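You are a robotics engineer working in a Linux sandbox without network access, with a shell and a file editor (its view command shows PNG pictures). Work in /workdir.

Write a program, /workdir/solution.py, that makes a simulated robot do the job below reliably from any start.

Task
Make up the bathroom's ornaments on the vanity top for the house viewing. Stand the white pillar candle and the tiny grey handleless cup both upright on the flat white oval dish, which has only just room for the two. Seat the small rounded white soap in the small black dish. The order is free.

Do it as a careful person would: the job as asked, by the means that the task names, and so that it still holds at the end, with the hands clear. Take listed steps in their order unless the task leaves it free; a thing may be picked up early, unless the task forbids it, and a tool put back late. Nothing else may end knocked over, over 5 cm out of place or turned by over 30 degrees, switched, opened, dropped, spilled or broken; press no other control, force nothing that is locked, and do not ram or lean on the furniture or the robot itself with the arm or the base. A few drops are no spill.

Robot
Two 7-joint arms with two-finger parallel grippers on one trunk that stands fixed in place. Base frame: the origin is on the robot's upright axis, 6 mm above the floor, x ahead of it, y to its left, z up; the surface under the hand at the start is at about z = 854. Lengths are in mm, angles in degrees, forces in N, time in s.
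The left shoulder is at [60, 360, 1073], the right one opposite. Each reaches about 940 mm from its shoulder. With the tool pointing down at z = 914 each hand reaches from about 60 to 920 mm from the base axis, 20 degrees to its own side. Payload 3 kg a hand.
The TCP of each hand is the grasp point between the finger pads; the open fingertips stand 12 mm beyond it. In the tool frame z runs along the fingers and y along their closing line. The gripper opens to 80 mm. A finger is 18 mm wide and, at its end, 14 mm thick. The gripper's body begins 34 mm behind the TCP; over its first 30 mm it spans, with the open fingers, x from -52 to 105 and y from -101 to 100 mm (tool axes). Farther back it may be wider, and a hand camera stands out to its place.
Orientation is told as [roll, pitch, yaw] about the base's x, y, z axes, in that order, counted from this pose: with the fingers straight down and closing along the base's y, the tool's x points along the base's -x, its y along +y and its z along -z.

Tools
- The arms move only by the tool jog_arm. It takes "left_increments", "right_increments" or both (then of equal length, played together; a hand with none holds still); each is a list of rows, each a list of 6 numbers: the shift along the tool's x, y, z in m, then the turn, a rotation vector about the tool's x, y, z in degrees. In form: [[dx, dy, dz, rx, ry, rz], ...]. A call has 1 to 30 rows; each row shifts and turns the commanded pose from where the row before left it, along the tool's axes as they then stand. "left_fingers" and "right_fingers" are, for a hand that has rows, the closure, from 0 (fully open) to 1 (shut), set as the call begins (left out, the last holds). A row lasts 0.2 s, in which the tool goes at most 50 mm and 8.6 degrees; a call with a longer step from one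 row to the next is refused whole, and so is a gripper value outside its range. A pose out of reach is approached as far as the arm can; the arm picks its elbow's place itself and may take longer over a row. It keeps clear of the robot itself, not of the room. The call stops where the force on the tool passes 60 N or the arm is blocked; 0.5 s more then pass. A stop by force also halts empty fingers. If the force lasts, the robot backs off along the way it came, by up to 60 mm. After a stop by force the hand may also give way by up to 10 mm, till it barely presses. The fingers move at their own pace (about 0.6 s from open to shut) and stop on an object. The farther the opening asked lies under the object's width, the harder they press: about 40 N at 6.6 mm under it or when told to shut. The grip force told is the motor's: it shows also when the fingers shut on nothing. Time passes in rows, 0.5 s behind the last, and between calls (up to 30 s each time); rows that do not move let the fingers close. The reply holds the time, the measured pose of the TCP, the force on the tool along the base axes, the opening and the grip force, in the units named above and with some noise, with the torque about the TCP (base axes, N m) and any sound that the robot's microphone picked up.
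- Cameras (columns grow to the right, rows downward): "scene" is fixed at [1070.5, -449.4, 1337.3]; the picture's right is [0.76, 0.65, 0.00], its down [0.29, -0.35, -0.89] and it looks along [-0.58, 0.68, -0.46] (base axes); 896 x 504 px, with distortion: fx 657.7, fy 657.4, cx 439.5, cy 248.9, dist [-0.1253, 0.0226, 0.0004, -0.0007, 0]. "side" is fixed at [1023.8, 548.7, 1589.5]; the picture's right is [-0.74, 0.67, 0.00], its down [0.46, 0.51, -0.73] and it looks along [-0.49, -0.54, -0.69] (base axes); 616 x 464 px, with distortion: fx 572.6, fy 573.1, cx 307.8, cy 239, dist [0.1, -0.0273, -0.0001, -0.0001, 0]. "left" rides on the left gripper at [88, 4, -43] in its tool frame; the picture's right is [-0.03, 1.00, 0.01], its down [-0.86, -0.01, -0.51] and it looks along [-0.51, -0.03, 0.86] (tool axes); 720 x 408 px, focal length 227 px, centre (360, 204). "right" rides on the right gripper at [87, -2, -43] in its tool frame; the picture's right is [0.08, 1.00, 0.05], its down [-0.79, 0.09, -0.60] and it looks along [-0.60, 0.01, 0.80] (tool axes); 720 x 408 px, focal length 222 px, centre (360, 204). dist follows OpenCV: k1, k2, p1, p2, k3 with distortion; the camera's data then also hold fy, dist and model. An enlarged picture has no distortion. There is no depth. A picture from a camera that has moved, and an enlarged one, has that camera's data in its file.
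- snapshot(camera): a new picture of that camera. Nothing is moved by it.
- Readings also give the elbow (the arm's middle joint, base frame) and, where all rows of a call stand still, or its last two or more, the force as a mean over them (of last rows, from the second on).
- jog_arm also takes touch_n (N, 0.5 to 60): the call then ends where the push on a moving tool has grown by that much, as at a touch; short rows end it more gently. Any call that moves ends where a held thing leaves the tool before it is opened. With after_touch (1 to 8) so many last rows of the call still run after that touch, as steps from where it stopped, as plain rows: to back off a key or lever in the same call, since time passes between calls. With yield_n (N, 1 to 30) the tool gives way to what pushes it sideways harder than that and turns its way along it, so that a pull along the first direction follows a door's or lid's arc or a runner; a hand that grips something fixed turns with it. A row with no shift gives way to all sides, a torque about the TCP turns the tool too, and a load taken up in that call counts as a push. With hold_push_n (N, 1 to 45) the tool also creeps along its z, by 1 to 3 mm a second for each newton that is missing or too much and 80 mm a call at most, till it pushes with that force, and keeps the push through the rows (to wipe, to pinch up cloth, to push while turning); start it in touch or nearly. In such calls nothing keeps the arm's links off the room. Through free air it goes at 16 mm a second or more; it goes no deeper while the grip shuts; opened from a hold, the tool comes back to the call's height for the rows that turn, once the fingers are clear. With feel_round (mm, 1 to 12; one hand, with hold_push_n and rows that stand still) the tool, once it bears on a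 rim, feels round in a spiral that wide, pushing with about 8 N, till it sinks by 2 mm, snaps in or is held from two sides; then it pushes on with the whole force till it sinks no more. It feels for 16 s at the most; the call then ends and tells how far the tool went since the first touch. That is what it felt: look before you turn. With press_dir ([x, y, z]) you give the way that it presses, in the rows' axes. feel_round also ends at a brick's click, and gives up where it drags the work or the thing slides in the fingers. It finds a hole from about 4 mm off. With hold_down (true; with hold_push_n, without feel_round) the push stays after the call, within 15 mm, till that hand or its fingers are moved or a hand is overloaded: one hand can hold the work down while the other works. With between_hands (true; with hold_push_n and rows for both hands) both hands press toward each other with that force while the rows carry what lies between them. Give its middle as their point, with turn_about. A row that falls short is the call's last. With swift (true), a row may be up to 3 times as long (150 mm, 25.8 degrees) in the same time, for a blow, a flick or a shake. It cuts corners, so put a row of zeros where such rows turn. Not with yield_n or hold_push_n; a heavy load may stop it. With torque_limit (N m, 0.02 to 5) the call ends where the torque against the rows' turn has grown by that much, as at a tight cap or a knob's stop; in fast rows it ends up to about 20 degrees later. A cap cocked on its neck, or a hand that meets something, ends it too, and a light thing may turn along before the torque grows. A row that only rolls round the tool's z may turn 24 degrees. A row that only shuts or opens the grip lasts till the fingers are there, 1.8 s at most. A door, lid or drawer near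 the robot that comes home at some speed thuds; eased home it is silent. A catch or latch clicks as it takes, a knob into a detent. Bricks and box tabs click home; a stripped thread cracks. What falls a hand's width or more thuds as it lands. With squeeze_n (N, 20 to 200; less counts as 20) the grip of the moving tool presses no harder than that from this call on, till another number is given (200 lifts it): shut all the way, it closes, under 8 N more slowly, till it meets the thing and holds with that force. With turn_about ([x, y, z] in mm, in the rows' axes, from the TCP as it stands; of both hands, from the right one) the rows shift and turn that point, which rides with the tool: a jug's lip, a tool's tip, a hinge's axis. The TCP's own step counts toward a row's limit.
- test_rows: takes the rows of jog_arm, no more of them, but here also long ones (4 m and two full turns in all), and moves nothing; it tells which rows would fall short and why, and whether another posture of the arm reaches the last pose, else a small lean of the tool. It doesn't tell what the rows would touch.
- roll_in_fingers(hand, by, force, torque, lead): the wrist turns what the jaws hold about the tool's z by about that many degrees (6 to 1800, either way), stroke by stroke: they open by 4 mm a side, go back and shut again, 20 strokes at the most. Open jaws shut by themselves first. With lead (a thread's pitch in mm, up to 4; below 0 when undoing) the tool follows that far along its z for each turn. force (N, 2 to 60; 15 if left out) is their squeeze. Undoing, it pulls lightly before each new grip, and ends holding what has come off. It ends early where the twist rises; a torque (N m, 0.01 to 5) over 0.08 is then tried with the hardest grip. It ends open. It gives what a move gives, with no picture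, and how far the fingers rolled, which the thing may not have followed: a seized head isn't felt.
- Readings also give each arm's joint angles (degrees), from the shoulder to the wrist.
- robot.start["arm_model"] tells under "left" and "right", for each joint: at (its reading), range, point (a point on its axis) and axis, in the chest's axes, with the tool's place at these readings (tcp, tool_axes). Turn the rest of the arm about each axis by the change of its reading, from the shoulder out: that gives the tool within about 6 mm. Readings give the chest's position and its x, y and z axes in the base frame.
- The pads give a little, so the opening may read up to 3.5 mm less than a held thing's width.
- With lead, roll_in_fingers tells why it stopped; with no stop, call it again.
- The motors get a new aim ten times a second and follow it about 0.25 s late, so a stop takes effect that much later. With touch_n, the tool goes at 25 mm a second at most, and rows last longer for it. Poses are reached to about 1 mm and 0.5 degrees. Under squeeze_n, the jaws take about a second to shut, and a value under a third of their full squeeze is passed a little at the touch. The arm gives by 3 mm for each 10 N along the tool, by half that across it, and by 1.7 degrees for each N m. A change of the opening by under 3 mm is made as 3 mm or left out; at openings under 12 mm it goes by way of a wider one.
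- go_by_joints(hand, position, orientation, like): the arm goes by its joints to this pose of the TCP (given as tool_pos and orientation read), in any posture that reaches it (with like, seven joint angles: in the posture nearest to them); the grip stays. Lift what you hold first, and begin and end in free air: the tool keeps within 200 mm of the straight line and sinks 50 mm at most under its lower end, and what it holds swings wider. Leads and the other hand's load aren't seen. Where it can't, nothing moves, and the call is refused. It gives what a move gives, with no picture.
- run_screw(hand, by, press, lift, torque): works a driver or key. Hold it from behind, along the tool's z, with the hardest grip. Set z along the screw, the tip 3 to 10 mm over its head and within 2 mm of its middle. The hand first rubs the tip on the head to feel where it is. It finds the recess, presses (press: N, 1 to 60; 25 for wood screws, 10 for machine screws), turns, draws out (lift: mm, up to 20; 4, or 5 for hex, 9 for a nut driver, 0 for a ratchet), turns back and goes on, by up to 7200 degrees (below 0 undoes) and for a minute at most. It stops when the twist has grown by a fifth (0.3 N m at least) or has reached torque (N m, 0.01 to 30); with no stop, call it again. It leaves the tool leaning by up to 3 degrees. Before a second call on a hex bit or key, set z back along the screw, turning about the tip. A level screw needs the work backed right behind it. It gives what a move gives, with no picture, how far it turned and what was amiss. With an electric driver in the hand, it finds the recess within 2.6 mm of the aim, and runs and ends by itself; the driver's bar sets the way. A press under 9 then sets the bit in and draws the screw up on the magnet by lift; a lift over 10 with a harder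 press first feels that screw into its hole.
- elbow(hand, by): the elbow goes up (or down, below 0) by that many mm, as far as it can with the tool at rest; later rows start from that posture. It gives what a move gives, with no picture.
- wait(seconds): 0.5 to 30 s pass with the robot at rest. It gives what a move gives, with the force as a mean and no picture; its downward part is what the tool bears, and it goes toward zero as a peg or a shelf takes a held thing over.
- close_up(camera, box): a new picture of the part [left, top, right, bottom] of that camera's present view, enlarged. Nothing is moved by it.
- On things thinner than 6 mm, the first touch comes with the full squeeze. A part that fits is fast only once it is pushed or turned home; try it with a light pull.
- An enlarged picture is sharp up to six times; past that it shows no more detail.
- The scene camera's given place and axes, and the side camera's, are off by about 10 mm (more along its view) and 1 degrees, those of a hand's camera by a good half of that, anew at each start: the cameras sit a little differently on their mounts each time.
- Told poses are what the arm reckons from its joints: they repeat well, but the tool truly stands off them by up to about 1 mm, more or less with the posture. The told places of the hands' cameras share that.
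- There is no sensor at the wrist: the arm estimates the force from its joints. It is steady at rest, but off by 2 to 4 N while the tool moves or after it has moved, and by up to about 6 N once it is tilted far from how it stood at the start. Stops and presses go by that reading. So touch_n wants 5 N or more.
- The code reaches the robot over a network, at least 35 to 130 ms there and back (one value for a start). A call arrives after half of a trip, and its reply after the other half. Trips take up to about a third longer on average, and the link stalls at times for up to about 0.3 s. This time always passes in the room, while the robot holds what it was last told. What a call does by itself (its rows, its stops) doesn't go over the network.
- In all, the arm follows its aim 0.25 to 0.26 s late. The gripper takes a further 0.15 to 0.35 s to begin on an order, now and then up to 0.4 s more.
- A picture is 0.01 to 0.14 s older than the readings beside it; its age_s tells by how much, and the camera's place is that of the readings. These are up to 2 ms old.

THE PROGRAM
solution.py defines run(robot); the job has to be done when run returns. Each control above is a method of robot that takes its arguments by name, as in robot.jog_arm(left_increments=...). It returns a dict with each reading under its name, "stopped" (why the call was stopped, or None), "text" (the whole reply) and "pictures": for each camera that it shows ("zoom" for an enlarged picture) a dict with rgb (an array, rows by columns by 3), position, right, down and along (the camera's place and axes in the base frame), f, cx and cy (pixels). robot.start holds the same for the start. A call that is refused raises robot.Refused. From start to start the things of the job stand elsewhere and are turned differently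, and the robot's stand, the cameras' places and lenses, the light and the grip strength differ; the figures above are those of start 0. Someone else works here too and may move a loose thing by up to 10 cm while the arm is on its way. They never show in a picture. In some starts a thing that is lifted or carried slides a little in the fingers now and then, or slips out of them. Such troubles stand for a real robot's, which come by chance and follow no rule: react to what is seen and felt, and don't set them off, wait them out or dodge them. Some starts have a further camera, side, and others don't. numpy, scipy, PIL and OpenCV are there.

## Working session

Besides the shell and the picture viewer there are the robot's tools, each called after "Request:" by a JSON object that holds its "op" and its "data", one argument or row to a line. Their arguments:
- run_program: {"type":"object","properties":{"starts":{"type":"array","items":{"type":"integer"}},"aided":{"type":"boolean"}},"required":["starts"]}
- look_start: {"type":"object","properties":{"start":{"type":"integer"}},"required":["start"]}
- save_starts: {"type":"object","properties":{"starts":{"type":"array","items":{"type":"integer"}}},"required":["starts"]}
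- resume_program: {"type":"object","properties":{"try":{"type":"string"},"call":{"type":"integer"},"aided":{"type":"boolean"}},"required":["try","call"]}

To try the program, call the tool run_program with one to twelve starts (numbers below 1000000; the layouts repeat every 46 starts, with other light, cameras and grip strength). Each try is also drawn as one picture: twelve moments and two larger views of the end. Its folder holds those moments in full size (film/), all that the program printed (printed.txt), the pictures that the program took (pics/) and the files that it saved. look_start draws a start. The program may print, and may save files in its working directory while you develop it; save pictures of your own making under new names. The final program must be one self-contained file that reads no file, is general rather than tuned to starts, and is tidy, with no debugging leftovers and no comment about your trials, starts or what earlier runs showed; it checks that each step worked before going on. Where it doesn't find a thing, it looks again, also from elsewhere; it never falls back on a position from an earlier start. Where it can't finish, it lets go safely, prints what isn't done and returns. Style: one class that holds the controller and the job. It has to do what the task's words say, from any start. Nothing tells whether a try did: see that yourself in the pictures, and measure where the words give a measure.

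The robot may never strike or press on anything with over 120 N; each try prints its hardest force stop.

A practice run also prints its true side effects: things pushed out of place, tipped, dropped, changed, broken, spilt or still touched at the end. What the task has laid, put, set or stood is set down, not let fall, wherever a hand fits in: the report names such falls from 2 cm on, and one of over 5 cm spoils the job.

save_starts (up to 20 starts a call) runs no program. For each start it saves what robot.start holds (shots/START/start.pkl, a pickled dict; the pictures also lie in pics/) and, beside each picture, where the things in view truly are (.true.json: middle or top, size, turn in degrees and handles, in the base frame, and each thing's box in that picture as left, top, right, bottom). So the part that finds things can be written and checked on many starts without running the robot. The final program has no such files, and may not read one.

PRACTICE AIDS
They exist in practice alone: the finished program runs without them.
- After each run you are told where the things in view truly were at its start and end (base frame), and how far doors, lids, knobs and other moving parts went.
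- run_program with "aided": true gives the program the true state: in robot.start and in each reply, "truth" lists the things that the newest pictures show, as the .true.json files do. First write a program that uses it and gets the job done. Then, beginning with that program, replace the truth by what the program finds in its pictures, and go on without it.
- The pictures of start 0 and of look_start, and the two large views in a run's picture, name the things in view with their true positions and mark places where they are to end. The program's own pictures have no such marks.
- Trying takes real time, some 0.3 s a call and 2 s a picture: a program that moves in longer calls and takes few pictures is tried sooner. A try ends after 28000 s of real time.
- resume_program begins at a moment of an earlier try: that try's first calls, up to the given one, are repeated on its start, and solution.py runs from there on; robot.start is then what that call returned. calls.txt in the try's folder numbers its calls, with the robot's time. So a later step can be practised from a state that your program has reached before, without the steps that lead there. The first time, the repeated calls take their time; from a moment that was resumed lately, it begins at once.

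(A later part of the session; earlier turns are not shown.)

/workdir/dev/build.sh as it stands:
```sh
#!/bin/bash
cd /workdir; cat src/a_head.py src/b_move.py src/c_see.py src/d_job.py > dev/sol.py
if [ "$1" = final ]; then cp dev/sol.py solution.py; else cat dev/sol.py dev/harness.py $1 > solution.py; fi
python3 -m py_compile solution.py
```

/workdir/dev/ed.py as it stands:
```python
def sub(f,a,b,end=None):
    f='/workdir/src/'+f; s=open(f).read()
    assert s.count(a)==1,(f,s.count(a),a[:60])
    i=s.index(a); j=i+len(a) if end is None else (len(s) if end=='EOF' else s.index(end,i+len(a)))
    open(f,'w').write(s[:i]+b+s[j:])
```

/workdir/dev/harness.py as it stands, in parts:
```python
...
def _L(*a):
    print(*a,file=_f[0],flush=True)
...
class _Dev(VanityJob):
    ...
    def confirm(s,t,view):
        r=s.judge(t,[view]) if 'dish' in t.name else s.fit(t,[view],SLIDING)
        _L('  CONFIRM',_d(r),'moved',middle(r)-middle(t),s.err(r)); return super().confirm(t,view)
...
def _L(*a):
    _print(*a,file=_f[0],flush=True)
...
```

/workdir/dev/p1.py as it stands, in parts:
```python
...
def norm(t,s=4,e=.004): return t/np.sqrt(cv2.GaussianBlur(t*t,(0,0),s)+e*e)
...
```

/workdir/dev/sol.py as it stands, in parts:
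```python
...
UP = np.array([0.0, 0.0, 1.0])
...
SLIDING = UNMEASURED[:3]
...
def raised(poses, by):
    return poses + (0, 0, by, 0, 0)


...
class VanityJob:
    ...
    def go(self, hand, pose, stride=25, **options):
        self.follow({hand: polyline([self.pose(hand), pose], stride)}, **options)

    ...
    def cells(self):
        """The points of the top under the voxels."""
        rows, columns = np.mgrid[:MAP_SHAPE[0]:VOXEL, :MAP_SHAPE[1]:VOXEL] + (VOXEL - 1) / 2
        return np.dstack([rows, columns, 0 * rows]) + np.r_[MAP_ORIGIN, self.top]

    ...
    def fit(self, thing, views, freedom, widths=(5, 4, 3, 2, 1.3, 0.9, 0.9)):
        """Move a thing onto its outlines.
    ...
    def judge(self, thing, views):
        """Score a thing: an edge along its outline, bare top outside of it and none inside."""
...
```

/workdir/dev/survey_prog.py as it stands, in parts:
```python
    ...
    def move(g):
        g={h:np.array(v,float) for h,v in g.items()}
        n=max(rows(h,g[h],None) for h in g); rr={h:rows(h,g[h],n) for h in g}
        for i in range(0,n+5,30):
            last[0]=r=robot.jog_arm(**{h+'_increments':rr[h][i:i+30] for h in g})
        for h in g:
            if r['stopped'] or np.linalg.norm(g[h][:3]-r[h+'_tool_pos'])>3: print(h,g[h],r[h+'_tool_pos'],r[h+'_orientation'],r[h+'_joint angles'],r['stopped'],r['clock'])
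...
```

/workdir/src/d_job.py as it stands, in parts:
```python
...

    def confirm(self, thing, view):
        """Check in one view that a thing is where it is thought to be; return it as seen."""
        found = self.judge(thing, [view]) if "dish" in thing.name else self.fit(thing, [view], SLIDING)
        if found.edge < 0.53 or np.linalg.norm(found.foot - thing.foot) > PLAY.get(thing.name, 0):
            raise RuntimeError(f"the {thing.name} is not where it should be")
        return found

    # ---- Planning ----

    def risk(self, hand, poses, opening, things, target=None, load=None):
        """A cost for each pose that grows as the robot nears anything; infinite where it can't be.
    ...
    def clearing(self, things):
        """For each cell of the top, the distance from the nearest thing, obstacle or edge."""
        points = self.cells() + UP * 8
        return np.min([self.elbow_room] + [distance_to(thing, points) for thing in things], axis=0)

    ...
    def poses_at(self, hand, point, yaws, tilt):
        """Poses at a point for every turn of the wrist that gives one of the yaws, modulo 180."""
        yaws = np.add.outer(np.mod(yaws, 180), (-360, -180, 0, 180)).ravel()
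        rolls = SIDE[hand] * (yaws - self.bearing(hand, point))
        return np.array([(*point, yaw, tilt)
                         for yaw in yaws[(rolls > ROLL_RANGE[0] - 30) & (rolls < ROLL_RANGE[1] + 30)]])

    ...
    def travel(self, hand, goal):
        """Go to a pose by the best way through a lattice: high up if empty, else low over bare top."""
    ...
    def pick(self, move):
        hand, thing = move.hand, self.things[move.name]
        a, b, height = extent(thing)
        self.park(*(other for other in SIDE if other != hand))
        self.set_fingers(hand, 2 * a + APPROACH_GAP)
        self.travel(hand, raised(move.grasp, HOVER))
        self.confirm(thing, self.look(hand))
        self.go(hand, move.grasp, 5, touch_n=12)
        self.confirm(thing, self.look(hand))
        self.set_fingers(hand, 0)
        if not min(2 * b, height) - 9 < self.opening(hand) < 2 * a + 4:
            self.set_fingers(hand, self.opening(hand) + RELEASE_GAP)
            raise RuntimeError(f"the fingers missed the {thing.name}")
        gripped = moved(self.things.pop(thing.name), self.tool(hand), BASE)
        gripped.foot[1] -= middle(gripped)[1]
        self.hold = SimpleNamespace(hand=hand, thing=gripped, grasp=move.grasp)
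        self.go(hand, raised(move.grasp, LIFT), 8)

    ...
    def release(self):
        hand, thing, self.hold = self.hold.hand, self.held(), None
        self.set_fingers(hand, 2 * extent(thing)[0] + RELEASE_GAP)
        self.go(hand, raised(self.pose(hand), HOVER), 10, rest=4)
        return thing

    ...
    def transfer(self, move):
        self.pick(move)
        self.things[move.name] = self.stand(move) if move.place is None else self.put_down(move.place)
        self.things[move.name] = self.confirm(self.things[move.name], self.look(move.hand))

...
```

Request:
{"op": "run_program", "data": {
  "starts": [10,11,12,13,14,15],
  "aided": true
}}

```text
start 10: the program ran to its end; ended at 361 s after 514 calls; force stops 0; side effects: none; picture: runs/009_start10/film.png
truly, at the start (base frame, mm): pillar candle middle [584.0, -178.0, 893.0], turned 6.0 degrees; oval candle dish middle [725.0, 115.0, 860.0], turned 173.0 degrees; votive cup middle [579.0, 255.0, 880.0], turned 73.0 degrees; guest soap middle [789.0, -279.0, 873.0], turned 10.0 degrees; guest soap dish top [707.0, -195.0, 858.0], turned -145.0 degrees; box of bandages middle [552.0, 389.0, 907.0], turned 98.0 degrees; toilet roll middle [724.0, 393.0, 904.0], turned -114.0 degrees; small soap dish middle [707.0, -195.0, 860.0], turned -145.0 degrees; measuring jug middle [861.0, 455.0, 927.0], turned -66.0 degrees; face cloth middle [943.0, 181.0, 857.0], its own corners [[1102.0, 48.0, 857.0], [1077.0, 329.0, 859.0], [793.0, 308.0, 857.0], [818.0, 27.0, 859.0]], 100% lying open; top left vanity drawer middle [812.0, 139.0, 736.0], slid to 0.0 (shut 0.0, open 615.0); wide-tooth comb middle [851.0, -94.0, 857.0], turned -27.0 degrees; sponge middle [803.0, 581.0, 871.0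]
truly, at the end (base frame, mm): pillar candle middle [747.0, 112.0, 897.0], turned -4.0 degrees; oval candle dish middle [725.0, 115.0, 860.0], turned 173.0 degrees; votive cup middle [695.0, 119.0, 884.0], turned 73.0 degrees; guest soap middle [708.0, -195.0, 877.0], turned 6.0 degrees; guest soap dish top [707.0, -195.0, 858.0], turned -145.0 degrees; box of bandages middle [552.0, 389.0, 907.0], turned 98.0 degrees; fan switch middle [269.0, -788.0, 1188.0], turned to -7.0 degrees (shut -7.0, open 7.0); toilet roll middle [724.0, 393.0, 904.0], turned -114.0 degrees
truly, parts that move: top left vanity drawer slides from 0 (shut) to 615 (open) mm: 0 at the start, 0 to 0 on the way, 0 at the end; spray bottle trigger turns from 0 (shut) to 20 (open) degrees: -0 at the start, -0 to -0 on the way, -0 at the end; hair dryer switch slides from 0 (shut) to 18 (open) mm: -0 at the start, -0 to -0 on the way, -0 at the end; top right vanity drawer slides from 0 (shut) to 615 (open) mm: 0 at the start, 0 to 0 on the way, 0 at the end; second left vanity drawer slides from 0 (shut) to 615 (open) mm: 0 at the start, 0 to 0 on the way, 0 at the end; second right vanity drawer slides from 0 (shut) to 615 (open) mm: 0 at the start, 0 to 0 on the way, 0 at the end; fan switch turns from -7 (shut) to 7 (open) degrees: -7 at the start, -7 to -7 on the way, -7 at the end
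Looking again: the cup is not where it should be.

start 11: the program ran to its end; ended at 322 s after 514 calls; force stops 0; side effects: none; picture: runs/009_start11/film.png
truly, at the start (base frame, mm): pillar candle middle [531.0, -29.0, 908.0], turned -72.0 degrees; oval candle dish middle [685.0, 179.0, 875.0], turned -28.0 degrees; votive cup middle [506.0, 409.0, 895.0], turned 20.0 degrees; guest soap middle [552.0, -293.0, 888.0], turned -70.0 degrees; guest soap dish top [779.0, -19.0, 873.0], turned -177.0 degrees; small soap dish middle [779.0, -19.0, 875.0], turned -177.0 degrees; wide-tooth comb middle [875.0, -85.0, 872.0], turned -117.0 degrees; hair dryer middle [951.0, -314.0, 899.0], turned 94.0 degrees; measuring jug middle [862.0, 476.0, 942.0], turned -39.0 degrees; hair dryer switch middle [973.0, -356.0, 917.0], slid to -0.0 (shut 0.0, open 18.0)
truly, at the end (base frame, mm): pillar candle middle [704.0, 169.0, 912.0], turned -70.0 degrees; oval candle dish middle [685.0, 179.0, 875.0], turned -28.0 degrees; votive cup middle [658.0, 194.0, 899.0], turned 20.0 degrees; guest soap middle [777.0, -19.0, 892.0], turned -130.0 degrees; guest soap dish top [779.0, -19.0, 873.0], turned -177.0 degrees; fan switch middle [252.0, -739.0, 1203.0], turned to -7.0 degrees (shut -7.0, open 7.0)
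truly, parts that move: hair dryer switch slides from 0 (shut) to 18 (open) mm: -0 at the start, -0 to -0 on the way, -0 at the end; fan switch turns from -7 (shut) to 7 (open) degrees: -7 at the start, -7 to -7 on the way, -7 at the end; spray bottle trigger turns from 0 (shut) to 20 (open) degrees: -0 at the start, -0 to -0 on the way, -0 at the end; top left vanity drawer slides from 0 (shut) to 615 (open) mm: 0 at the start, 0 to 0 on the way, 0 at the end; top right vanity drawer slides from 0 (shut) to 615 (open) mm: 0 at the start, 0 to 0 on the way, 0 at the end; second right vanity drawer slides from 0 (shut) to 615 (open) mm: 0 at the start, 0 to 0 on the way, 0 at the end; second left vanity drawer slides from 0 (shut) to 615 (open) mm: 0 at the start, 0 to 0 on the way, 0 at the end
Looking again: the cup is not where it should be.

start 12: the program ran to its end; ended at 284 s after 387 calls; force stops 0; side effects: none; picture: runs/009_start12/film.png
truly, at the start (base frame, mm): pillar candle middle [737.0, 107.0, 905.0], turned 17.0 degrees; oval candle dish middle [631.0, 261.0, 873.0], turned -122.0 degrees; votive cup middle [739.0, -281.0, 893.0], turned -65.0 degrees; guest soap middle [569.0, -95.0, 886.0], turned 169.0 degrees; guest soap dish top [781.0, -95.0, 871.0], turned 101.0 degrees; box of bandages middle [570.0, -289.0, 919.0], turned -57.0 degrees; small soap dish middle [781.0, -95.0, 873.0], turned 101.0 degrees; measuring jug middle [816.0, 398.0, 939.0], turned -121.0 degrees; funnel middle [664.0, 510.0, 929.0], turned -17.0 degrees
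truly, at the end (base frame, mm): pillar candle middle [642.0, 280.0, 909.0], turned 19.0 degrees; oval candle dish middle [631.0, 261.0, 873.0], turned -122.0 degrees; votive cup middle [614.0, 238.0, 897.0], turned -59.0 degrees; guest soap middle [781.0, -94.0, 890.0], turned 172.0 degrees; guest soap dish top [781.0, -95.0, 871.0], turned 101.0 degrees; box of bandages middle [570.0, -289.0, 919.0], turned -57.0 degrees; funnel middle [664.0, 510.0, 929.0], turned -17.0 degrees
truly, parts that move: hair dryer switch slides from 0 (shut) to 18 (open) mm: -0 at the start, -0 to -0 on the way, -0 at the end; top left vanity drawer slides from 0 (shut) to 615 (open) mm: 0 at the start, 0 to 0 on the way, 0 at the end; top right vanity drawer slides from 0 (shut) to 615 (open) mm: 0 at the start, 0 to 0 on the way, 0 at the end; second right vanity drawer slides from 0 (shut) to 615 (open) mm: 0 at the start, 0 to 0 on the way, 0 at the end; second left vanity drawer slides from 0 (shut) to 615 (open) mm: 0 at the start, 0 to 0 on the way, 0 at the end

start 13: the program ran to its end; ended at 344 s after 525 calls; force stops 0; side effects: none; picture: runs/009_start13/film.png
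truly, at the start (base frame, mm): pillar candle middle [791.0, 403.0, 904.0], turned -5.0 degrees; oval candle dish middle [614.0, 65.0, 872.0], turned -74.0 degrees; votive cup middle [654.0, -78.0, 892.0], turned -81.0 degrees; guest soap middle [760.0, -178.0, 885.0], turned 43.0 degrees; guest soap dish top [732.0, -10.0, 870.0], turned 179.0 degrees; lid middle [781.0, 232.0, 995.0], turned 1.0 degrees; small soap dish middle [732.0, -10.0, 872.0], turned 179.0 degrees; medicine bottle middle [781.0, 232.0, 934.0], turned 1.0 degrees
truly, at the end (base frame, mm): pillar candle middle [621.0, 43.0, 908.0], turned 4.0 degrees; oval candle dish middle [615.0, 65.0, 872.0], turned -74.0 degrees; votive cup middle [606.0, 93.0, 896.0], turned -81.0 degrees; guest soap middle [732.0, -10.0, 889.0], turned 27.0 degrees; guest soap dish top [732.0, -10.0, 870.0], turned 179.0 degrees; fan switch middle [350.0, -701.0, 1199.0], turned to -7.0 degrees (shut -7.0, open 7.0)
truly, parts that move: fan switch turns from -7 (shut) to 7 (open) degrees: -7 at the start, -7 to -7 on the way, -7 at the end; hair dryer switch slides from 0 (shut) to 18 (open) mm: -0 at the start, -0 to -0 on the way, -0 at the end; top left vanity drawer slides from 0 (shut) to 615 (open) mm: 0 at the start, 0 to 0 on the way, 0 at the end; spray bottle trigger turns from 0 (shut) to 20 (open) degrees: -0 at the start, -0 to -0 on the way, -0 at the end; top right vanity drawer slides from 0 (shut) to 615 (open) mm: 0 at the start, 0 to 0 on the way, 0 at the end; second left vanity drawer slides from 0 (shut) to 615 (open) mm: 0 at the start, 0 to 0 on the way, 0 at the end; second right vanity drawer slides from 0 (shut) to 615 (open) mm: 0 at the start, 0 to 0 on the way, 0 at the end; third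 right vanity drawer slides from 0 (shut) to 615 (open) mm: 0 at the start, 0 to 0 on the way, 0 at the end
Looking again: the soap is not where it should be.

start 14: the program ran to its end; ended at 277 s after 388 calls; force stops 0; side effects: none; picture: runs/009_start14/film.png
truly, at the start (base frame, mm): pillar candle middle [637.0, -278.0, 891.0], turned -23.0 degrees; oval candle dish middle [754.0, 57.0, 859.0], turned -72.0 degrees; votive cup middle [617.0, -208.0, 879.0], turned -134.0 degrees; guest soap middle [600.0, 389.0, 872.0], turned -81.0 degrees; guest soap dish top [754.0, -182.0, 857.0], turned -130.0 degrees; cream cleanser flip lid middle [629.0, 228.0, 1063.0], turned to -0.0 degrees (shut 0.0, open 150.0); cream cleanser middle [628.0, 228.0, 956.0], turned 108.0 degrees; small soap dish middle [754.0, -182.0, 859.0], turned -130.0 degrees; measuring jug middle [896.0, 348.0, 925.0], turned -79.0 degrees; hair dryer middle [920.0, -464.0, 883.0], turned 87.0 degrees; wide-tooth comb middle [906.0, -243.0, 855.0], turned -47.0 degrees; lid middle [740.0, 559.0, 982.0], turned 119.0 degrees
truly, at the end (base frame, mm): pillar candle middle [747.0, 78.0, 895.0], turned -30.0 degrees; oval candle dish middle [755.0, 58.0, 859.0], turned -72.0 degrees; votive cup middle [763.0, 30.0, 883.0], turned -113.0 degrees; guest soap middle [753.0, -182.0, 876.0], turned 64.0 degrees; guest soap dish top [754.0, -182.0, 857.0], turned -130.0 degrees; cream cleanser flip lid middle [629.0, 228.0, 1063.0], turned to -0.0 degrees (shut 0.0, open 150.0); cream cleanser middle [628.0, 228.0, 956.0], turned 108.0 degrees; lid middle [740.0, 559.0, 982.0], turned 119.0 degrees
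truly, parts that move: cream cleanser flip lid turns from 0 (shut) to 150 (open) degrees: -0 at the start, -0 to -0 on the way, -0 at the end; hair dryer switch slides from 0 (shut) to 18 (open) mm: -0 at the start, -0 to -0 on the way, -0 at the end; spray bottle trigger turns from 0 (shut) to 20 (open) degrees: -0 at the start, -0 to -0 on the way, -0 at the end; top left vanity drawer slides from 0 (shut) to 615 (open) mm: 0 at the start, 0 to 0 on the way, 0 at the end; top right vanity drawer slides from 0 (shut) to 615 (open) mm: 0 at the start, 0 to 0 on the way, 0 at the end; second left vanity drawer slides from 0 (shut) to 615 (open) mm: 0 at the start, 0 to 0 on the way, 0 at the end; third left vanity drawer slides from 0 (shut) to 615 (open) mm: 0 at the start, 0 to 0 on the way, 0 at the end; second right vanity drawer slides from 0 (shut) to 615 (open) mm: 0 at the start, 0 to 0 on the way, 0 at the end

start 15: the program ran to its end; ended at 395 s after 669 calls; force stops 0; side effects: none; picture: runs/009_start15/film.png
truly, at the start (base frame, mm): pillar candle middle [706.0, 5.0, 890.0], turned 102.0 degrees; oval candle dish middle [647.0, 152.0, 858.0], turned 145.0 degrees; votive cup middle [599.0, 422.0, 878.0], turned 18.0 degrees; guest soap middle [752.0, -290.0, 871.0], turned -111.0 degrees; guest soap dish top [831.0, 130.0, 856.0], turned -12.0 degrees; lid middle [652.0, 606.0, 996.0], turned -23.0 degrees; toilet roll middle [767.0, 374.0, 901.0], turned -85.0 degrees; hair spray can middle [652.0, 606.0, 929.0], turned -23.0 degrees
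truly, at the end (base frame, mm): pillar candle middle [629.0, 165.0, 894.0], turned 98.0 degrees; oval candle dish middle [647.0, 152.0, 858.0], turned 145.0 degrees; votive cup middle [671.0, 136.0, 882.0], turned 20.0 degrees; guest soap middle [831.0, 129.0, 875.0], turned 161.0 degrees; guest soap dish top [832.0, 129.0, 856.0], turned -12.0 degrees; fan switch middle [364.0, -772.0, 1185.0], turned to -7.0 degrees (shut -7.0, open 7.0); lid middle [652.0, 606.0, 996.0], turned -23.0 degrees; hair spray can middle [652.0, 606.0, 929.0], turned -23.0 degrees
truly, parts that move: fan switch turns from -7 (shut) to 7 (open) degrees: -7 at the start, -7 to -7 on the way, -7 at the end; hair dryer switch slides from 0 (shut) to 18 (open) mm: -0 at the start, -0 to -0 on the way, -0 at the end; spray bottle trigger turns from 0 (shut) to 20 (open) degrees: -0 at the start, -0 to -0 on the way, -0 at the end; top left vanity drawer slides from 0 (shut) to 615 (open) mm: 0 at the start, 0 to 0 on the way, 0 at the end; second left vanity drawer slides from 0 (shut) to 615 (open) mm: 0 at the start, 0 to 0 on the way, 0 at the end; top right vanity drawer slides from 0 (shut) to 615 (open) mm: 0 at the start, 0 to 0 on the way, 0 at the end; second right vanity drawer slides from 0 (shut) to 615 (open) mm: 0 at the start, 0 to 0 on the way, 0 at the end; third left vanity drawer slides from 0 (shut) to 615 (open) mm: 0 at the start, 0 to 0 on the way, 0 at the end
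Looking again: the candle is not where it should be.
```

```bash
cd /workdir; python3 dev/rep.py runs/009_*; for s in 10 11 13 15; do echo == $s; grep "T MOVED\|TROUBLE\|CONFIRM\|SLIDE\|PLAN" runs/009_start$s/dev.txt | grep -B3 "TROUBLE\|SLIDE" | sed 's/yaw.*sc [0-9.,]*//' | cut -c1-150; done; grep "PLAN\|^top\|TOUCH" runs/009_start15/dev.txt;  grep -A7 "TOUCH" runs/009_start15/dev.txt | grep CONFIRM | cut -c1-150
```

```text
009_start10 candle (22,0,37) t0 cup (30,-0,24) t0 soap (1,1,17) t0 | surveys 3 minconf (0.32, 'cup') rise [0, 0, 0] risk 3.6 plan ['1.4'] slides 0
009_start11 candle (21,0,37) t0 cup (31,1,24) t0 soap (2,-0,17) t0 | surveys 3 minconf (0.36, 'cup') rise [0, 0, 0] risk 1.9 plan ['1.1'] slides 0
009_start12 candle (22,-1,36) t0 cup (29,-2,24) t0 soap (1,-0,17) t0 | surveys 2 minconf (0.7, 'candle') rise [0, 0, 0] risk 2.9 plan ['2.5'] slides 0
009_start13 candle (23,-0,36) t0 cup (29,-1,24) t0 soap (0,-0,17) t0 | surveys 3 minconf (0.44, 'soap') rise [0, 0, 0] risk 3.2 plan ['0.7'] slides 0
009_start14 candle (21,-1,36) t0 cup (29,-1,24) t0 soap (1,-1,17) t0 | surveys 2 minconf (0.67, 'soap') rise [0, 0, 0] risk 5.2 plan ['12.4'] slides 0
009_start15 candle (22,-0,36) t0 cup (29,-1,24) t0 soap (1,-0,17) t0 | surveys 4 minconf (0.59, 'candle') rise [0, 0, 0, 0] risk 1.9 plan ['11.8'] slides 0
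== 10
PLAN cup left 1.4 [579.3 254.6 887.9  70.2   0. ] foot [695.3 118.8 858.9] place None True took 2
     T MOVED 124 votive cup [579.0, 255.0, 880.0] -> [617.0, 309.0, 880.0] tilt 0
  CONFIRM cup mid [577.5 254.1 879.9]  e0.32 o0.66 i0.44 moved [-1.8 -0.4  0. ]  ERR [-39.5 -54.9  -0.1] tilt 0
TROUBLE Looking again: the cup is not where it should be.
== 11
PLAN cup left 1.1 [ 505.1  408.4  904.3 -181.9    0. ] foot [710.6 165.9 874.1] place None True took 1
     T MOVED 121 votive cup [506.0, 409.0, 895.0] -> [523.0, 348.0, 895.0] tilt 0
  CONFIRM cup mid [506.4 410.5 896. ]  e0.36 o0.26 i0.12 moved [1.3 2.1 0. ]  ERR [-16.6  62.5   1. ] tilt 0
TROUBLE Looking again: the cup is not where it should be.
== 13
  CONFIRM soap mid [ 760.5 -178.2  884.5]  e0.72 o0.91 i0.00 moved [0.4 0.4 0. ]  ERR [ 0.5 -0.2 -0.5] tilt 0
     T MOVED 180 guest soap [760.0, -178.0, 885.0] -> [834.0, -216.0, 885.0] tilt 0
  CONFIRM soap mid [ 763.6 -176.7  884.5]  e0.44 o0.46 i0.18 moved [3.6 1.9 0. ]  ERR [-70.4  39.3  -0.5] tilt 0
TROUBLE Looking again: the soap is not where it should be.
== 15
  CONFIRM candle mid [706.2   4.6 887.6]  e0.77 o0.82 i0.01 moved [ 0.  -0.1  0. ]  ERR [ 0.2 -0.4 -2.4] tilt 0
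  CONFIRM oval dish mid [646.9 152.4 857.3]  e0.62 o0.88 i0.00 moved [0. 0. 0.]  ERR [-0.1  0.4 -0.7] tilt 0
  CONFIRM candle mid [624.7 168.8 891.6]  e0.69 o0.84 i0.00 moved [-3.9  3.7  0. ]  ERR [-4.3  3.8 -2.4] tilt 0
TROUBLE Looking again: the candle is not where it should be.
top 851.9 took 18 cup False [ 193.4 -193.4    0. ] candle False [-133.    87.4    0. ] soap False [   8.2 -427.1    0. ]
PLAN cup left 11.8 [598.3 421.6 885.4 -32.    0. ] foot [671.1 135.6 855.9] place None True took 3
  TOUCH True [ 0.1 -0.4  0. ]
PLAN candle left 11.6 [706.2   4.7 906.2 -36.2   0. ] foot [628.6 165.1 855.9] place None True took 1
  TOUCH True [ 0.7 -0.3  0. ]
top 851.1 took 9 cup True [-28.7  -0.3   2.9] candle True [22.5 -0.3  2.4] soap False [  10.8 -426.8   -1.5]
PLAN soap right 11.4 [ 752.2 -290.1  873.7   72.7    0. ] foot [697.5 -30.5 851.1] place None False took 0
  TOUCH True [ 0.4  0.3 -0.7]
top 851.8 took 9 cup True [-28.6  -0.1   3.7] candle True [22.5 -0.2  3.1] soap False [ -97.7 -183.7   -0.7]
PLAN soap left 1.5 [ 697.6  -29.7  874.5 -115.1   10. ] foot [831.5 129.6 855.9] place None True took 0
  TOUCH True [-0.1  0.5 -0.6]
top 851.7 took 9 cup True [-28.6  -0.1   3.5] candle True [22.5 -0.2  2.9] soap True [-0.5  0.2  4.1]
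  CONFIRM cup mid [670.2 136.  881.3] yaw -2 lean 0.0 sc 0.98,0.98 e0.85 o0.87 i0.00 moved [-0.8  0.4  0. ]  ERR [-0.8 -0.  -0.7] tilt 0
  CONFIRM candle mid [624.7 168.8 891.6] yaw -11 lean 0.0 sc 1.02,0.99 e0.69 o0.84 i0.00 moved [-3.9  3.7  0. ]  ERR [-4.3  3.8 -2.4] tilt 0
  CONFIRM soap mid [697.9 -29.6 869.3] yaw 67 lean 0.0 sc 1.00,0.98 e0.76 o0.94 i0.00 moved [0.4 0.9 0. ]  ERR [-0.1  0.4 -1.7] tilt 0
  CONFIRM soap mid [830.8 129.7 874.1] yaw -23 lean 0.0 sc 1.00,0.98 e0.86 o0.88 i0.00 moved [-0.7  0.1  0. ]  ERR [-0.2  0.7 -0.9] tilt 0
```

```bash
cd /workdir/dev && cat > e_.py <<'E'
from ed import sub
sub('d_job.py','''    def confirm(self''','''    def confirm(self, thing, view):
        """Check that a view shows a thing's outline about where it is thought to be."""
        tries = self.judge(thing, [view]), self.fit(thing, [view], 0.3 * SLIDING, (2, 1.3, 0.9))
        if max(found.edge for found in tries) < 0.52:
            raise RuntimeError(f"the {thing.name} is not where it should be")

''',end='    # ---- Planning')
sub('d_job.py','''        self.things[move.name] = self.confirm(''','''        self.confirm(''')
s=open('harness.py').read()
s=s.replace("r=s.judge(t,[view]) if 'dish' in t.name else s.fit(t,[view],SLIDING)","r=max(s.judge(t,[view]),s.fit(t,[view],.3*SLIDING,(2,1.3,.9)),key=lambda x:x.edge)")
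open('harness.py','w').write(s)
E
python3 e_.py
cat > chaos1.py <<'E'

_Base=_Dev
class _Dev(_Base):
    """Topples the candle and the cup once each, to practise the recovery."""
    done=()
    def stand(s,move):
        if move.name in s.done or move.name=='soap': return super().stand(move)
        s.done+=(move.name,)
        rng=np.random.default_rng(int(abs(move.grasp[0])*10)+SEED)
        room=s.clearing(s.things.values())*(s.cells()[...,0]>590)
        f=rng.uniform(.2,.9); c=s.cells(); d=np.linalg.norm(c[...,:2]-(f*move.foot[:2]+(1-f)*move.grasp[:2]),axis=-1)+1e4*(room<60)
        spot=c[np.unravel_index(d.argmin(),d.shape)]
        P=s.poses_at(move.hand,spot+UP*(56 if move.name=='candle' else 42),np.arange(0,180,10),58)
        k=np.flatnonzero(s.risk(move.hand,P,70,s.things.values())<3)
        if len(k)==0: return super().stand(move)
        p=P[rng.choice(k)]; _L('CHAOS',move.name,p)
        s.travel(move.hand,raised(p,40)); s.go(move.hand,p,8); s.release(); s.robot.wait(seconds=3)
        raise RuntimeError('toppled')
SEED=0
E
./build.sh dev/chaos1.py
```

```text
(no output)
```

Request:
{"op": "run_program", "data": {
  "starts": [16,17,18,19],
  "aided": true
}}

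```text
start 16: the program ran to its end; ended at 1773 s after 2804 calls; force stops 0; side effects: votive tipped; picture: runs/010_start16/film.png
truly, at the start (base frame, mm): pillar candle middle [584.0, -296.0, 895.0], turned -81.0 degrees; oval candle dish middle [594.0, -98.0, 863.0], turned 32.0 degrees; votive cup middle [570.0, 394.0, 883.0], turned 13.0 degrees; guest soap middle [716.0, -401.0, 876.0], turned 140.0 degrees; guest soap dish top [731.0, -202.0, 861.0], turned 180.0 degrees; shower gel bottle flip lid middle [574.0, 121.0, 1038.0], turned to -0.0 degrees (shut 0.0, open 150.0); shampoo cap middle [663.0, 244.0, 1068.0], turned 60.0 degrees; shower gel bottle middle [574.0, 121.0, 945.0], turned 52.0 degrees; shampoo bottle middle [663.0, 244.0, 965.0], turned 60.0 degrees; small soap dish middle [731.0, -202.0, 863.0], turned 180.0 degrees
truly, at the end (base frame, mm): pillar candle middle [609.0, -90.0, 899.0], turned 17.0 degrees; oval candle dish middle [590.0, -103.0, 863.0], turned 34.0 degrees; votive cup middle [564.0, -121.0, 887.0], turned -39.0 degrees; guest soap middle [732.0, -201.0, 880.0], turned 139.0 degrees; guest soap dish top [731.0, -202.0, 861.0], turned 180.0 degrees; shampoo cap middle [663.0, 244.0, 1068.0], turned 60.0 degrees; shower gel bottle flip lid middle [574.0, 121.0, 1038.0], turned to -0.0 degrees (shut 0.0, open 150.0); shampoo bottle middle [663.0, 244.0, 965.0], turned 60.0 degrees
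truly, parts that move: shower gel bottle flip lid turns from 0 (shut) to 150 (open) degrees: -0 at the start, -0 to -0 on the way, -0 at the end; hair dryer switch slides from 0 (shut) to 18 (open) mm: -0 at the start, -0 to -0 on the way, -0 at the end; fan switch turns from -7 (shut) to 7 (open) degrees: -7 at the start, -7 to -7 on the way, -7 at the end; top left vanity drawer slides from 0 (shut) to 615 (open) mm: 0 at the start, 0 to 0 on the way, 0 at the end; second left vanity drawer slides from 0 (shut) to 615 (open) mm: 0 at the start, 0 to 0 on the way, 0 at the end; third left vanity drawer slides from 0 (shut) to 615 (open) mm: 0 at the start, 0 to 0 on the way, 0 at the end; top right vanity drawer slides from 0 (shut) to 615 (open) mm: 0 at the start, 0 to 0 on the way, 0 at the end; second right vanity drawer slides from 0 (shut) to 615 (open) mm: 0 at the start, 0 to 0 on the way, 0 at the end
Looking again: toppled.
Looking again: toppled.
Not done: the cup is not on the oval dish.

start 17: the program ran to its end; ended at 734 s after 1478 calls; force stops 0; side effects: none; picture: runs/010_start17/film.png
truly, at the start (base frame, mm): pillar candle middle [610.0, -163.0, 898.0], turned 94.0 degrees; oval candle dish middle [765.0, 119.0, 866.0], turned 51.0 degrees; votive cup middle [659.0, 201.0, 886.0], turned -24.0 degrees; guest soap middle [568.0, -408.0, 879.0], turned -9.0 degrees; guest soap dish top [667.0, -43.0, 864.0], turned 11.0 degrees; lid middle [752.0, -378.0, 1100.0], turned -58.0 degrees; cleaner bottle middle [752.0, -378.0, 984.0], turned -58.0 degrees; toilet roll middle [705.0, 415.0, 910.0], turned 33.0 degrees; toilet roll middle [781.0, -204.0, 910.0], turned -168.0 degrees; measuring jug middle [874.0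, 397.0, 933.0], turned -26.0 degrees; small soap dish middle [667.0, -43.0, 866.0], turned 11.0 degrees
truly, at the end (base frame, mm): pillar candle middle [610.0, -163.0, 898.0], turned 94.0 degrees; oval candle dish middle [765.0, 119.0, 866.0], turned 51.0 degrees; votive cup middle [617.0, 72.0, 886.0], turned 112.0 degrees; guest soap middle [568.0, -408.0, 879.0], turned -9.0 degrees; guest soap dish top [667.0, -43.0, 864.0], turned 11.0 degrees; lid middle [752.0, -378.0, 1100.0], turned -58.0 degrees; toilet roll middle [705.0, 415.0, 910.0], turned 33.0 degrees; cleaner bottle middle [752.0, -378.0, 984.0], turned -58.0 degrees
truly, parts that move: hair dryer switch slides from 0 (shut) to 18 (open) mm: -0 at the start, -0 to -0 on the way, -0 at the end; fan switch turns from -7 (shut) to 7 (open) degrees: -7 at the start, -7 to -7 on the way, -7 at the end; top left vanity drawer slides from 0 (shut) to 615 (open) mm: 0 at the start, 0 to 0 on the way, 0 at the end; second left vanity drawer slides from 0 (shut) to 615 (open) mm: 0 at the start, 0 to 0 on the way, 0 at the end; top right vanity drawer slides from 0 (shut) to 615 (open) mm: 0 at the start, 0 to 0 on the way, 0 at the end
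Looking again: the cup is not where it should be.
Looking again: toppled.
Looking again: the left hand fell short: None.
Looking again: the left hand fell short: None.
Looking again: the left hand fell short: None.
Looking again: the left hand fell short: None.
Looking again: the left hand fell short: None.
Looking again: the left hand fell short: None.
Looking again: the left hand fell short: None.
Looking again: the left hand fell short: None.
Looking again: the left hand fell short: None.
Looking again: the left hand fell short: None.
Looking again: the left hand fell short: None.
Looking again: the left hand fell short: None.
Looking again: the left hand fell short: None.
Not done: the cup is not on the oval dish.
Not done: the candle is not on the oval dish.
Not done: the soap is not on the black dish.

start 18: the program ran to its end; ended at 811 s after 1209 calls; force stops 0; side effects: none; picture: runs/010_start18/film.png
truly, at the start (base frame, mm): pillar candle middle [607.0, 121.0, 889.0], turned -7.0 degrees; oval candle dish middle [776.0, 187.0, 856.0], turned -97.0 degrees; votive cup middle [602.0, -108.0, 876.0], turned -2.0 degrees; guest soap middle [738.0, -422.0, 869.0], turned -169.0 degrees; guest soap dish top [719.0, -39.0, 854.0], turned -171.0 degrees; shampoo cap middle [657.0, -264.0, 1061.0], turned 22.0 degrees; shampoo bottle middle [657.0, -264.0, 958.0], turned 22.0 degrees; small soap dish middle [719.0, -39.0, 856.0], turned -171.0 degrees
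truly, at the end (base frame, mm): pillar candle middle [779.0, 209.0, 893.0], turned -129.0 degrees; oval candle dish middle [777.0, 187.0, 856.0], turned -97.0 degrees; votive cup middle [774.0, 157.0, 880.0], turned -105.0 degrees; guest soap middle [738.0, -422.0, 869.0], turned -169.0 degrees; guest soap dish top [719.0, -39.0, 854.0], turned -171.0 degrees; shampoo cap middle [657.0, -264.0, 1061.0], turned 22.0 degrees; shampoo bottle middle [657.0, -264.0, 958.0], turned 22.0 degrees
truly, parts that move: hair dryer switch slides from 0 (shut) to 18 (open) mm: -0 at the start, -0 to -0 on the way, -0 at the end; spray bottle trigger turns from 0 (shut) to 20 (open) degrees: -0 at the start, -0 to -0 on the way, -0 at the end; top left vanity drawer slides from 0 (shut) to 615 (open) mm: 0 at the start, 0 to 0 on the way, 0 at the end; second left vanity drawer slides from 0 (shut) to 615 (open) mm: 0 at the start, 0 to 0 on the way, 0 at the end
Looking again: toppled.
Looking again: toppled.
Not done: the soap is not on the black dish; the soap was not found.

start 19: the program ran to its end; ended at 703 s after 1473 calls; force stops 0; side effects: candle tipped; votive tipped; picture: runs/010_start19/film.png
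truly, at the start (base frame, mm): pillar candle middle [684.0, 11.0, 891.0], turned 8.0 degrees; oval candle dish middle [653.0, 192.0, 859.0], turned 155.0 degrees; votive cup middle [559.0, 445.0, 879.0], turned 120.0 degrees; guest soap middle [596.0, -137.0, 872.0], turned 72.0 degrees; guest soap dish top [569.0, 66.0, 857.0], turned -169.0 degrees; toilet roll middle [664.0, -270.0, 902.0], turned 32.0 degrees; small soap dish middle [569.0, 66.0, 859.0], turned -169.0 degrees; wide-tooth comb middle [889.0, -33.0, 855.0], turned 130.0 degrees
truly, at the end (base frame, mm): pillar candle middle [693.0, 62.0, 878.0], turned -27.0 degrees; oval candle dish middle [653.0, 192.0, 859.0], turned 155.0 degrees; votive cup middle [571.0, 403.0, 872.0], turned -143.0 degrees; guest soap middle [596.0, -137.0, 872.0], turned 72.0 degrees; guest soap dish top [569.0, 66.0, 857.0], turned -169.0 degrees; fan switch middle [268.0, -712.0, 1186.0], turned to -7.0 degrees (shut -7.0, open 7.0); toilet roll middle [664.0, -270.0, 902.0], turned 32.0 degrees
truly, parts that move: fan switch turns from -7 (shut) to 7 (open) degrees: -7 at the start, -7 to -7 on the way, -7 at the end; hair dryer switch slides from 0 (shut) to 18 (open) mm: -0 at the start, -0 to -0 on the way, -0 at the end; top right vanity drawer slides from 0 (shut) to 615 (open) mm: 0 at the start, 0 to 0 on the way, 0 at the end; top left vanity drawer slides from 0 (shut) to 615 (open) mm: 0 at the start, 0 to 0 on the way, 0 at the end; second left vanity drawer slides from 0 (shut) to 615 (open) mm: 0 at the start, 0 to 0 on the way, 0 at the end
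Looking again: toppled.
Looking again: toppled.
Looking again: the candle slipped out of the fingers.
Looking again: the left hand fell short: None.
Looking again: the left hand fell short: None.
Looking again: the left hand fell short: None.
Looking again: the left hand fell short: None.
Looking again: the left hand fell short: None.
Looking again: the left hand fell short: None.
Looking again: the left hand fell short: None.
Looking again: the left hand fell short: None.
Looking again: the left hand fell short: None.
Looking again: the left hand fell short: None.
Looking again: the left hand fell short: None.
Looking again: the left hand fell short: None.
Looking again: the left hand fell short: None.
Not done: the cup is not on the oval dish.
Not done: the candle is not on the oval dish; the candle was not found.
Not done: the soap is not on the black dish.
```

```bash
cd /workdir; for s in 17 19; do echo == $s; grep -v "  cand\|  reg\|T held\|^note" runs/010_start$s/dev.txt | grep -m1 -B9 -A5 "fell short: None" | sed 's/ F \[[^]]*\]//; s/ sc [0-9.,]*//' | cut -c1-330; done
```

```text
== 17
     T MOVED 525 toilet roll [781.0, -204.0, 910.0] -> [705.0, 415.0, 910.0] tilt 0
     T MOVED 526 toilet roll [705.0, 415.0, 910.0] -> [781.0, -204.0, 910.0] tilt 0
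     T MOVED 526 toilet roll [781.0, -204.0, 910.0] -> [705.0, 415.0, 910.0] tilt 0
     T MOVED 527 toilet roll [705.0, 415.0, 910.0] -> [781.0, -204.0, 910.0] tilt 0
     T MOVED 527 toilet roll [781.0, -204.0, 910.0] -> [705.0, 415.0, 910.0] tilt 0
     T MOVED 528 toilet roll [705.0, 415.0, 910.0] -> [781.0, -204.0, 910.0] tilt 0
     T MOVED 528 toilet roll [781.0, -204.0, 910.0] -> [705.0, 415.0, 910.0] tilt 0
     T MOVED 529 toilet roll [705.0, 415.0, 910.0] -> [781.0, -204.0, 910.0] tilt 0
     T MOVED 529 toilet roll [781.0, -204.0, 910.0] -> [705.0, 415.0, 910.0] tilt 0
TROUBLE Looking again: the left hand fell short: None.
     T MOVED 530 toilet roll [705.0, 415.0, 910.0] -> [781.0, -204.0, 910.0] tilt 0
     T MOVED 543 toilet roll [781.0, -204.0, 910.0] -> [705.0, 415.0, 910.0] tilt 0
     T MOVED 543 toilet roll [705.0, 415.0, 910.0] -> [781.0, -204.0, 910.0] tilt 0
     T MOVED 544 toilet roll [781.0, -204.0, 910.0] -> [705.0, 415.0, 910.0] tilt 0
     T MOVED 544 toilet roll [705.0, 415.0, 910.0] -> [781.0, -204.0, 910.0] tilt 0
== 19
  CONFIRM candle mid [739.6  25.  876.6] yaw -43 lean 90.3 e0.67 o0.53 i0.00 moved [0.3 0.5 0. ]  ERR [-0.4 -2.  -1.4] tilt 90
   #430 282.3 l n17 [743.1, 33.1, 880.0] [-0.1, -14.9, -114.1] gap 73.7 0.0  
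  CONFIRM candle mid [739.5  25.1 876.6] yaw -43 lean 90.3 e0.83 o0.69 i0.00 moved [0.3 0.5 0. ]  ERR [-0.5 -1.9 -1.4] tilt 90
   #440 284.8 l n5 [743.5, 32.5, 879.4] [-0.1, -15.2, -114.1] gap 49.8 0.6  
   #442 287.6 l n6 [742.4, 33.1, 909.2] [-0.1, -15.2, -114.1] gap 49.4 25.3  
  ROUTE load rows 13 len 86 direct 76 rise 0 risk 1.5 took 0.2
   #443 290.5 l n17 [687.3, 58.2, 912.1] [0.2, 43.3, -118.8] gap 28.6 1.0 stopped in row 10 (left hand): the held thing left the tool; the comma 
TROUBLE Looking again: the candle slipped out of the fingers.
   #445 294.9 l n9 [688.1, 58.4, 1171.2] [-0.1, 43.4, -118.7] gap 0.0 50.1  
TROUBLE Looking again: the left hand fell short: None.
TROUBLE Looking again: the left hand fell short: None.
TROUBLE Looking again: the left hand fell short: None.
TROUBLE Looking again: the left hand fell short: None.
TROUBLE Looking again: the left hand fell short: None.
TROUBLE Looking again: the left hand fell short: None.
```

```bash
cd /workdir; grep "PLAN\|^top\|CHAOS\|note cup\|SLIDE\|TOUCH" runs/010_start16/dev.txt | sed 's/ sc [0-9.,]*//' | cut -c1-140 | head -44; echo; grep -m4 "cand soap\|^top" runs/010_start18/dev.txt | cut -c1-140
```

```text
note cup cup mid [569.7 393.9 883. ] yaw 2 lean 0.0 e0.82 o0.90 i0.00 ERR [-0.3 -0.1 -0. ] tilt 0
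top 857.2 took 17 cup False [241.7 428.6   0. ] candle False [-114.9 -162.6    0. ] soap False [ -16.1 -198.7    0. ]
PLAN cup left 0.8 [569.7 393.9 891.2 -27.7   0. ] foot [619.4 -81.8 861.2] place None True took 1
CHAOS cup [ 665.5   65.5  899.2 -100.    58. ]
note cup cup mid [649.7  40.6 876.4] yaw -95 lean 100.8 e0.66 o0.81 i0.00 ERR [-0.3 -3.4 -0.6] tilt 86
top 857.5 took 13 cup False [104.2  67.9  24. ] candle False [-115.  -162.4   -0.2] soap False [ -14.6 -199.2   -1.9]
PLAN cup right 36.9 [650.9  49.6 877.7  82.3 -15. ] foot None place [713.5  21.5 877.7  60.  -15. ] False took 2
  TOUCH True [ 0.2  0.2 -0.6]
note cup cup mid [708.9  14.3 876.1] yaw -134 lean 101.4 e0.70 o0.83 i0.00 ERR [-1.1 -3.7 -0.9] tilt 86
top 856.9 took 9 cup False [133.7  22.4  24. ] candle False [-114.9 -162.7   -0.7] soap False [ -14.4 -199.2   -2.3]
PLAN cup left 8.4 [ 713.7   22.   877.3 -121.9  -25. ] foot [557.5 -14.5 856.9] place None False took 2
  TOUCH True [ 0.5 -0.5 -0.7]
note cup cup mid [561.2 -13.4 877.2] yaw 41 lean 4.9 e0.66 o0.87 i0.01 ERR [-1.8 -2.4 -7.8] tilt 174
top 856.8 took 9 cup False [16.3 91.  -5.7] candle False [-115.  -162.7   -1. ] soap False [ -14.8 -199.3   -2. ]
PLAN cup right 2.4 [561.7 -13.9 885.4 116.1   0. ] foot [619.4 -81.9 861.2] place None True took 1
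  SLIDE [-3.   0.7 34.7] -> [ 3.8  0.7 30.9]
  TOUCH True [ 0.5 -0.9 -0.4]
PLAN candle right 1.9 [ 584.4 -296.6  911.3   31.2    0. ] foot [ 575.8 -109.5  861.2] place None True took 0
CHAOS candle [ 593.5 -206.5  912.8   40.    58. ]
note cup cup mid [618.5 -80.5 881.8] yaw 36 lean 5.1 e0.70 o0.84 i0.00 ERR [-0.5 -0.5 -5.2] tilt 180
top 857.0 took 13 cup False [29.4 -0.4 -1.1] candle False [ -89.9 -111.6   23.9] soap False [ -14.3 -199.3   -1.9]
PLAN cup left 23.8 [617.6 -79.2 899.2 -38.8   0. ] foot [ 569.7 -113.3  861.2] place None True took 3
  SLIDE [-3.8 -0.7 43. ] -> [ 4.6 -0.7 38.9]
  TOUCH True [-0.  -0.4 -0.1]
PLAN soap right 22.9 [ 716.7 -401.6  878.9  -38.1    0. ] foot [ 731.2 -202.3  861.2] place None True took 0
  TOUCH True [ 1.   0.6 -1.9]
PLAN candle right 21.2 [ 611.7 -210.3  883.8   41.2  -15. ] foot None place [713.5  21.5 883.8  30.  -15. ] False took 0
  TOUCH True [ 0.1  0.4 -0.3]
note cup cup mid [ 573.1 -116.4  881.4] yaw 28 lean 6.0 e0.70 o0.89 i0.00 ERR [ 0.1 -0.4 -5.6] tilt 180
top 856.9 took 9 cup False [-26.4  -5.9  -1.4] candle False [118.9  33.1  24.5] soap True [0.8 0.5 4. ]
PLAN cup left 8.8 [ 571.3 -116.   898.9   -2.3    0. ] foot [ 570.  -113.7  861.2] place None True took 1
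  SLIDE [-3.8 -0.6 42.6] -> [ 1.9 -0.6 41.4]
  TOUCH True [-0.7 -0.5 -4. ]
PLAN candle left 7.8 [ 716.    16.6  884.5 -150.2  -15. ] foot [789.5  69.5 856.9] place None False took 0
  TOUCH True [-0.3 -0.2  5.1]
note cup cup mid [ 571.5 -114.5  881.2] yaw 28 lean 6.1 e0.71 o0.88 i0.00 ERR [ 0.5 -0.5 -5.8] tilt 180
top 856.7 took 8 cup False [-26.8  -3.5  -1.7] candle False [254.8  34.8  -0.8] soap True [0.8 0.5 3.8]
PLAN cup left 2.0 [ 569.8 -113.9  898.6   27.9    0. ] foot [ 570.  -113.7  861.2] place None True took 1
  SLIDE [-3.8 -2.1 43.6] -> [ 0.1 -2.1 42.1]
  TOUCH True [-0.1  0.2 -3.9]
PLAN candle left 1.0 [ 790.4   69.2  918.7 -194.3   10. ] foot [613.5 -85.8 861.2] place None True took 0
  SLIDE [-11.    0.   61.4] -> [-14.2   0.   64.7]
  TOUCH True [ 0.4 -0.3 -3.6]
note cup cup mid [ 570.4 -111.6  881.2] yaw 31 lean 6.6 e0.74 o0.85 i0.00 ERR [-0.6 -0.6 -5.8] tilt 180

top 850.4 took 18 cup False [-313.7  138.2    0. ] candle False [-85.3 159.6   0. ]
  cand soap mid [679.3  51.1 869. ] yaw 162 lean 0.0 sc 0.90,1.00 e0.56 o0.72 i0.00 tone -0.20 0.06 True
  cand soap mid [666.8  30.2 869.5] yaw 139 lean 0.0 sc 0.91,1.03 e0.57 o0.67 i0.00 tone -0.25 0.07 True
top 850.5 took 15 cup False [-133.7   71.8   18.3] candle False [-85.4 159.6  -0.3]
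```

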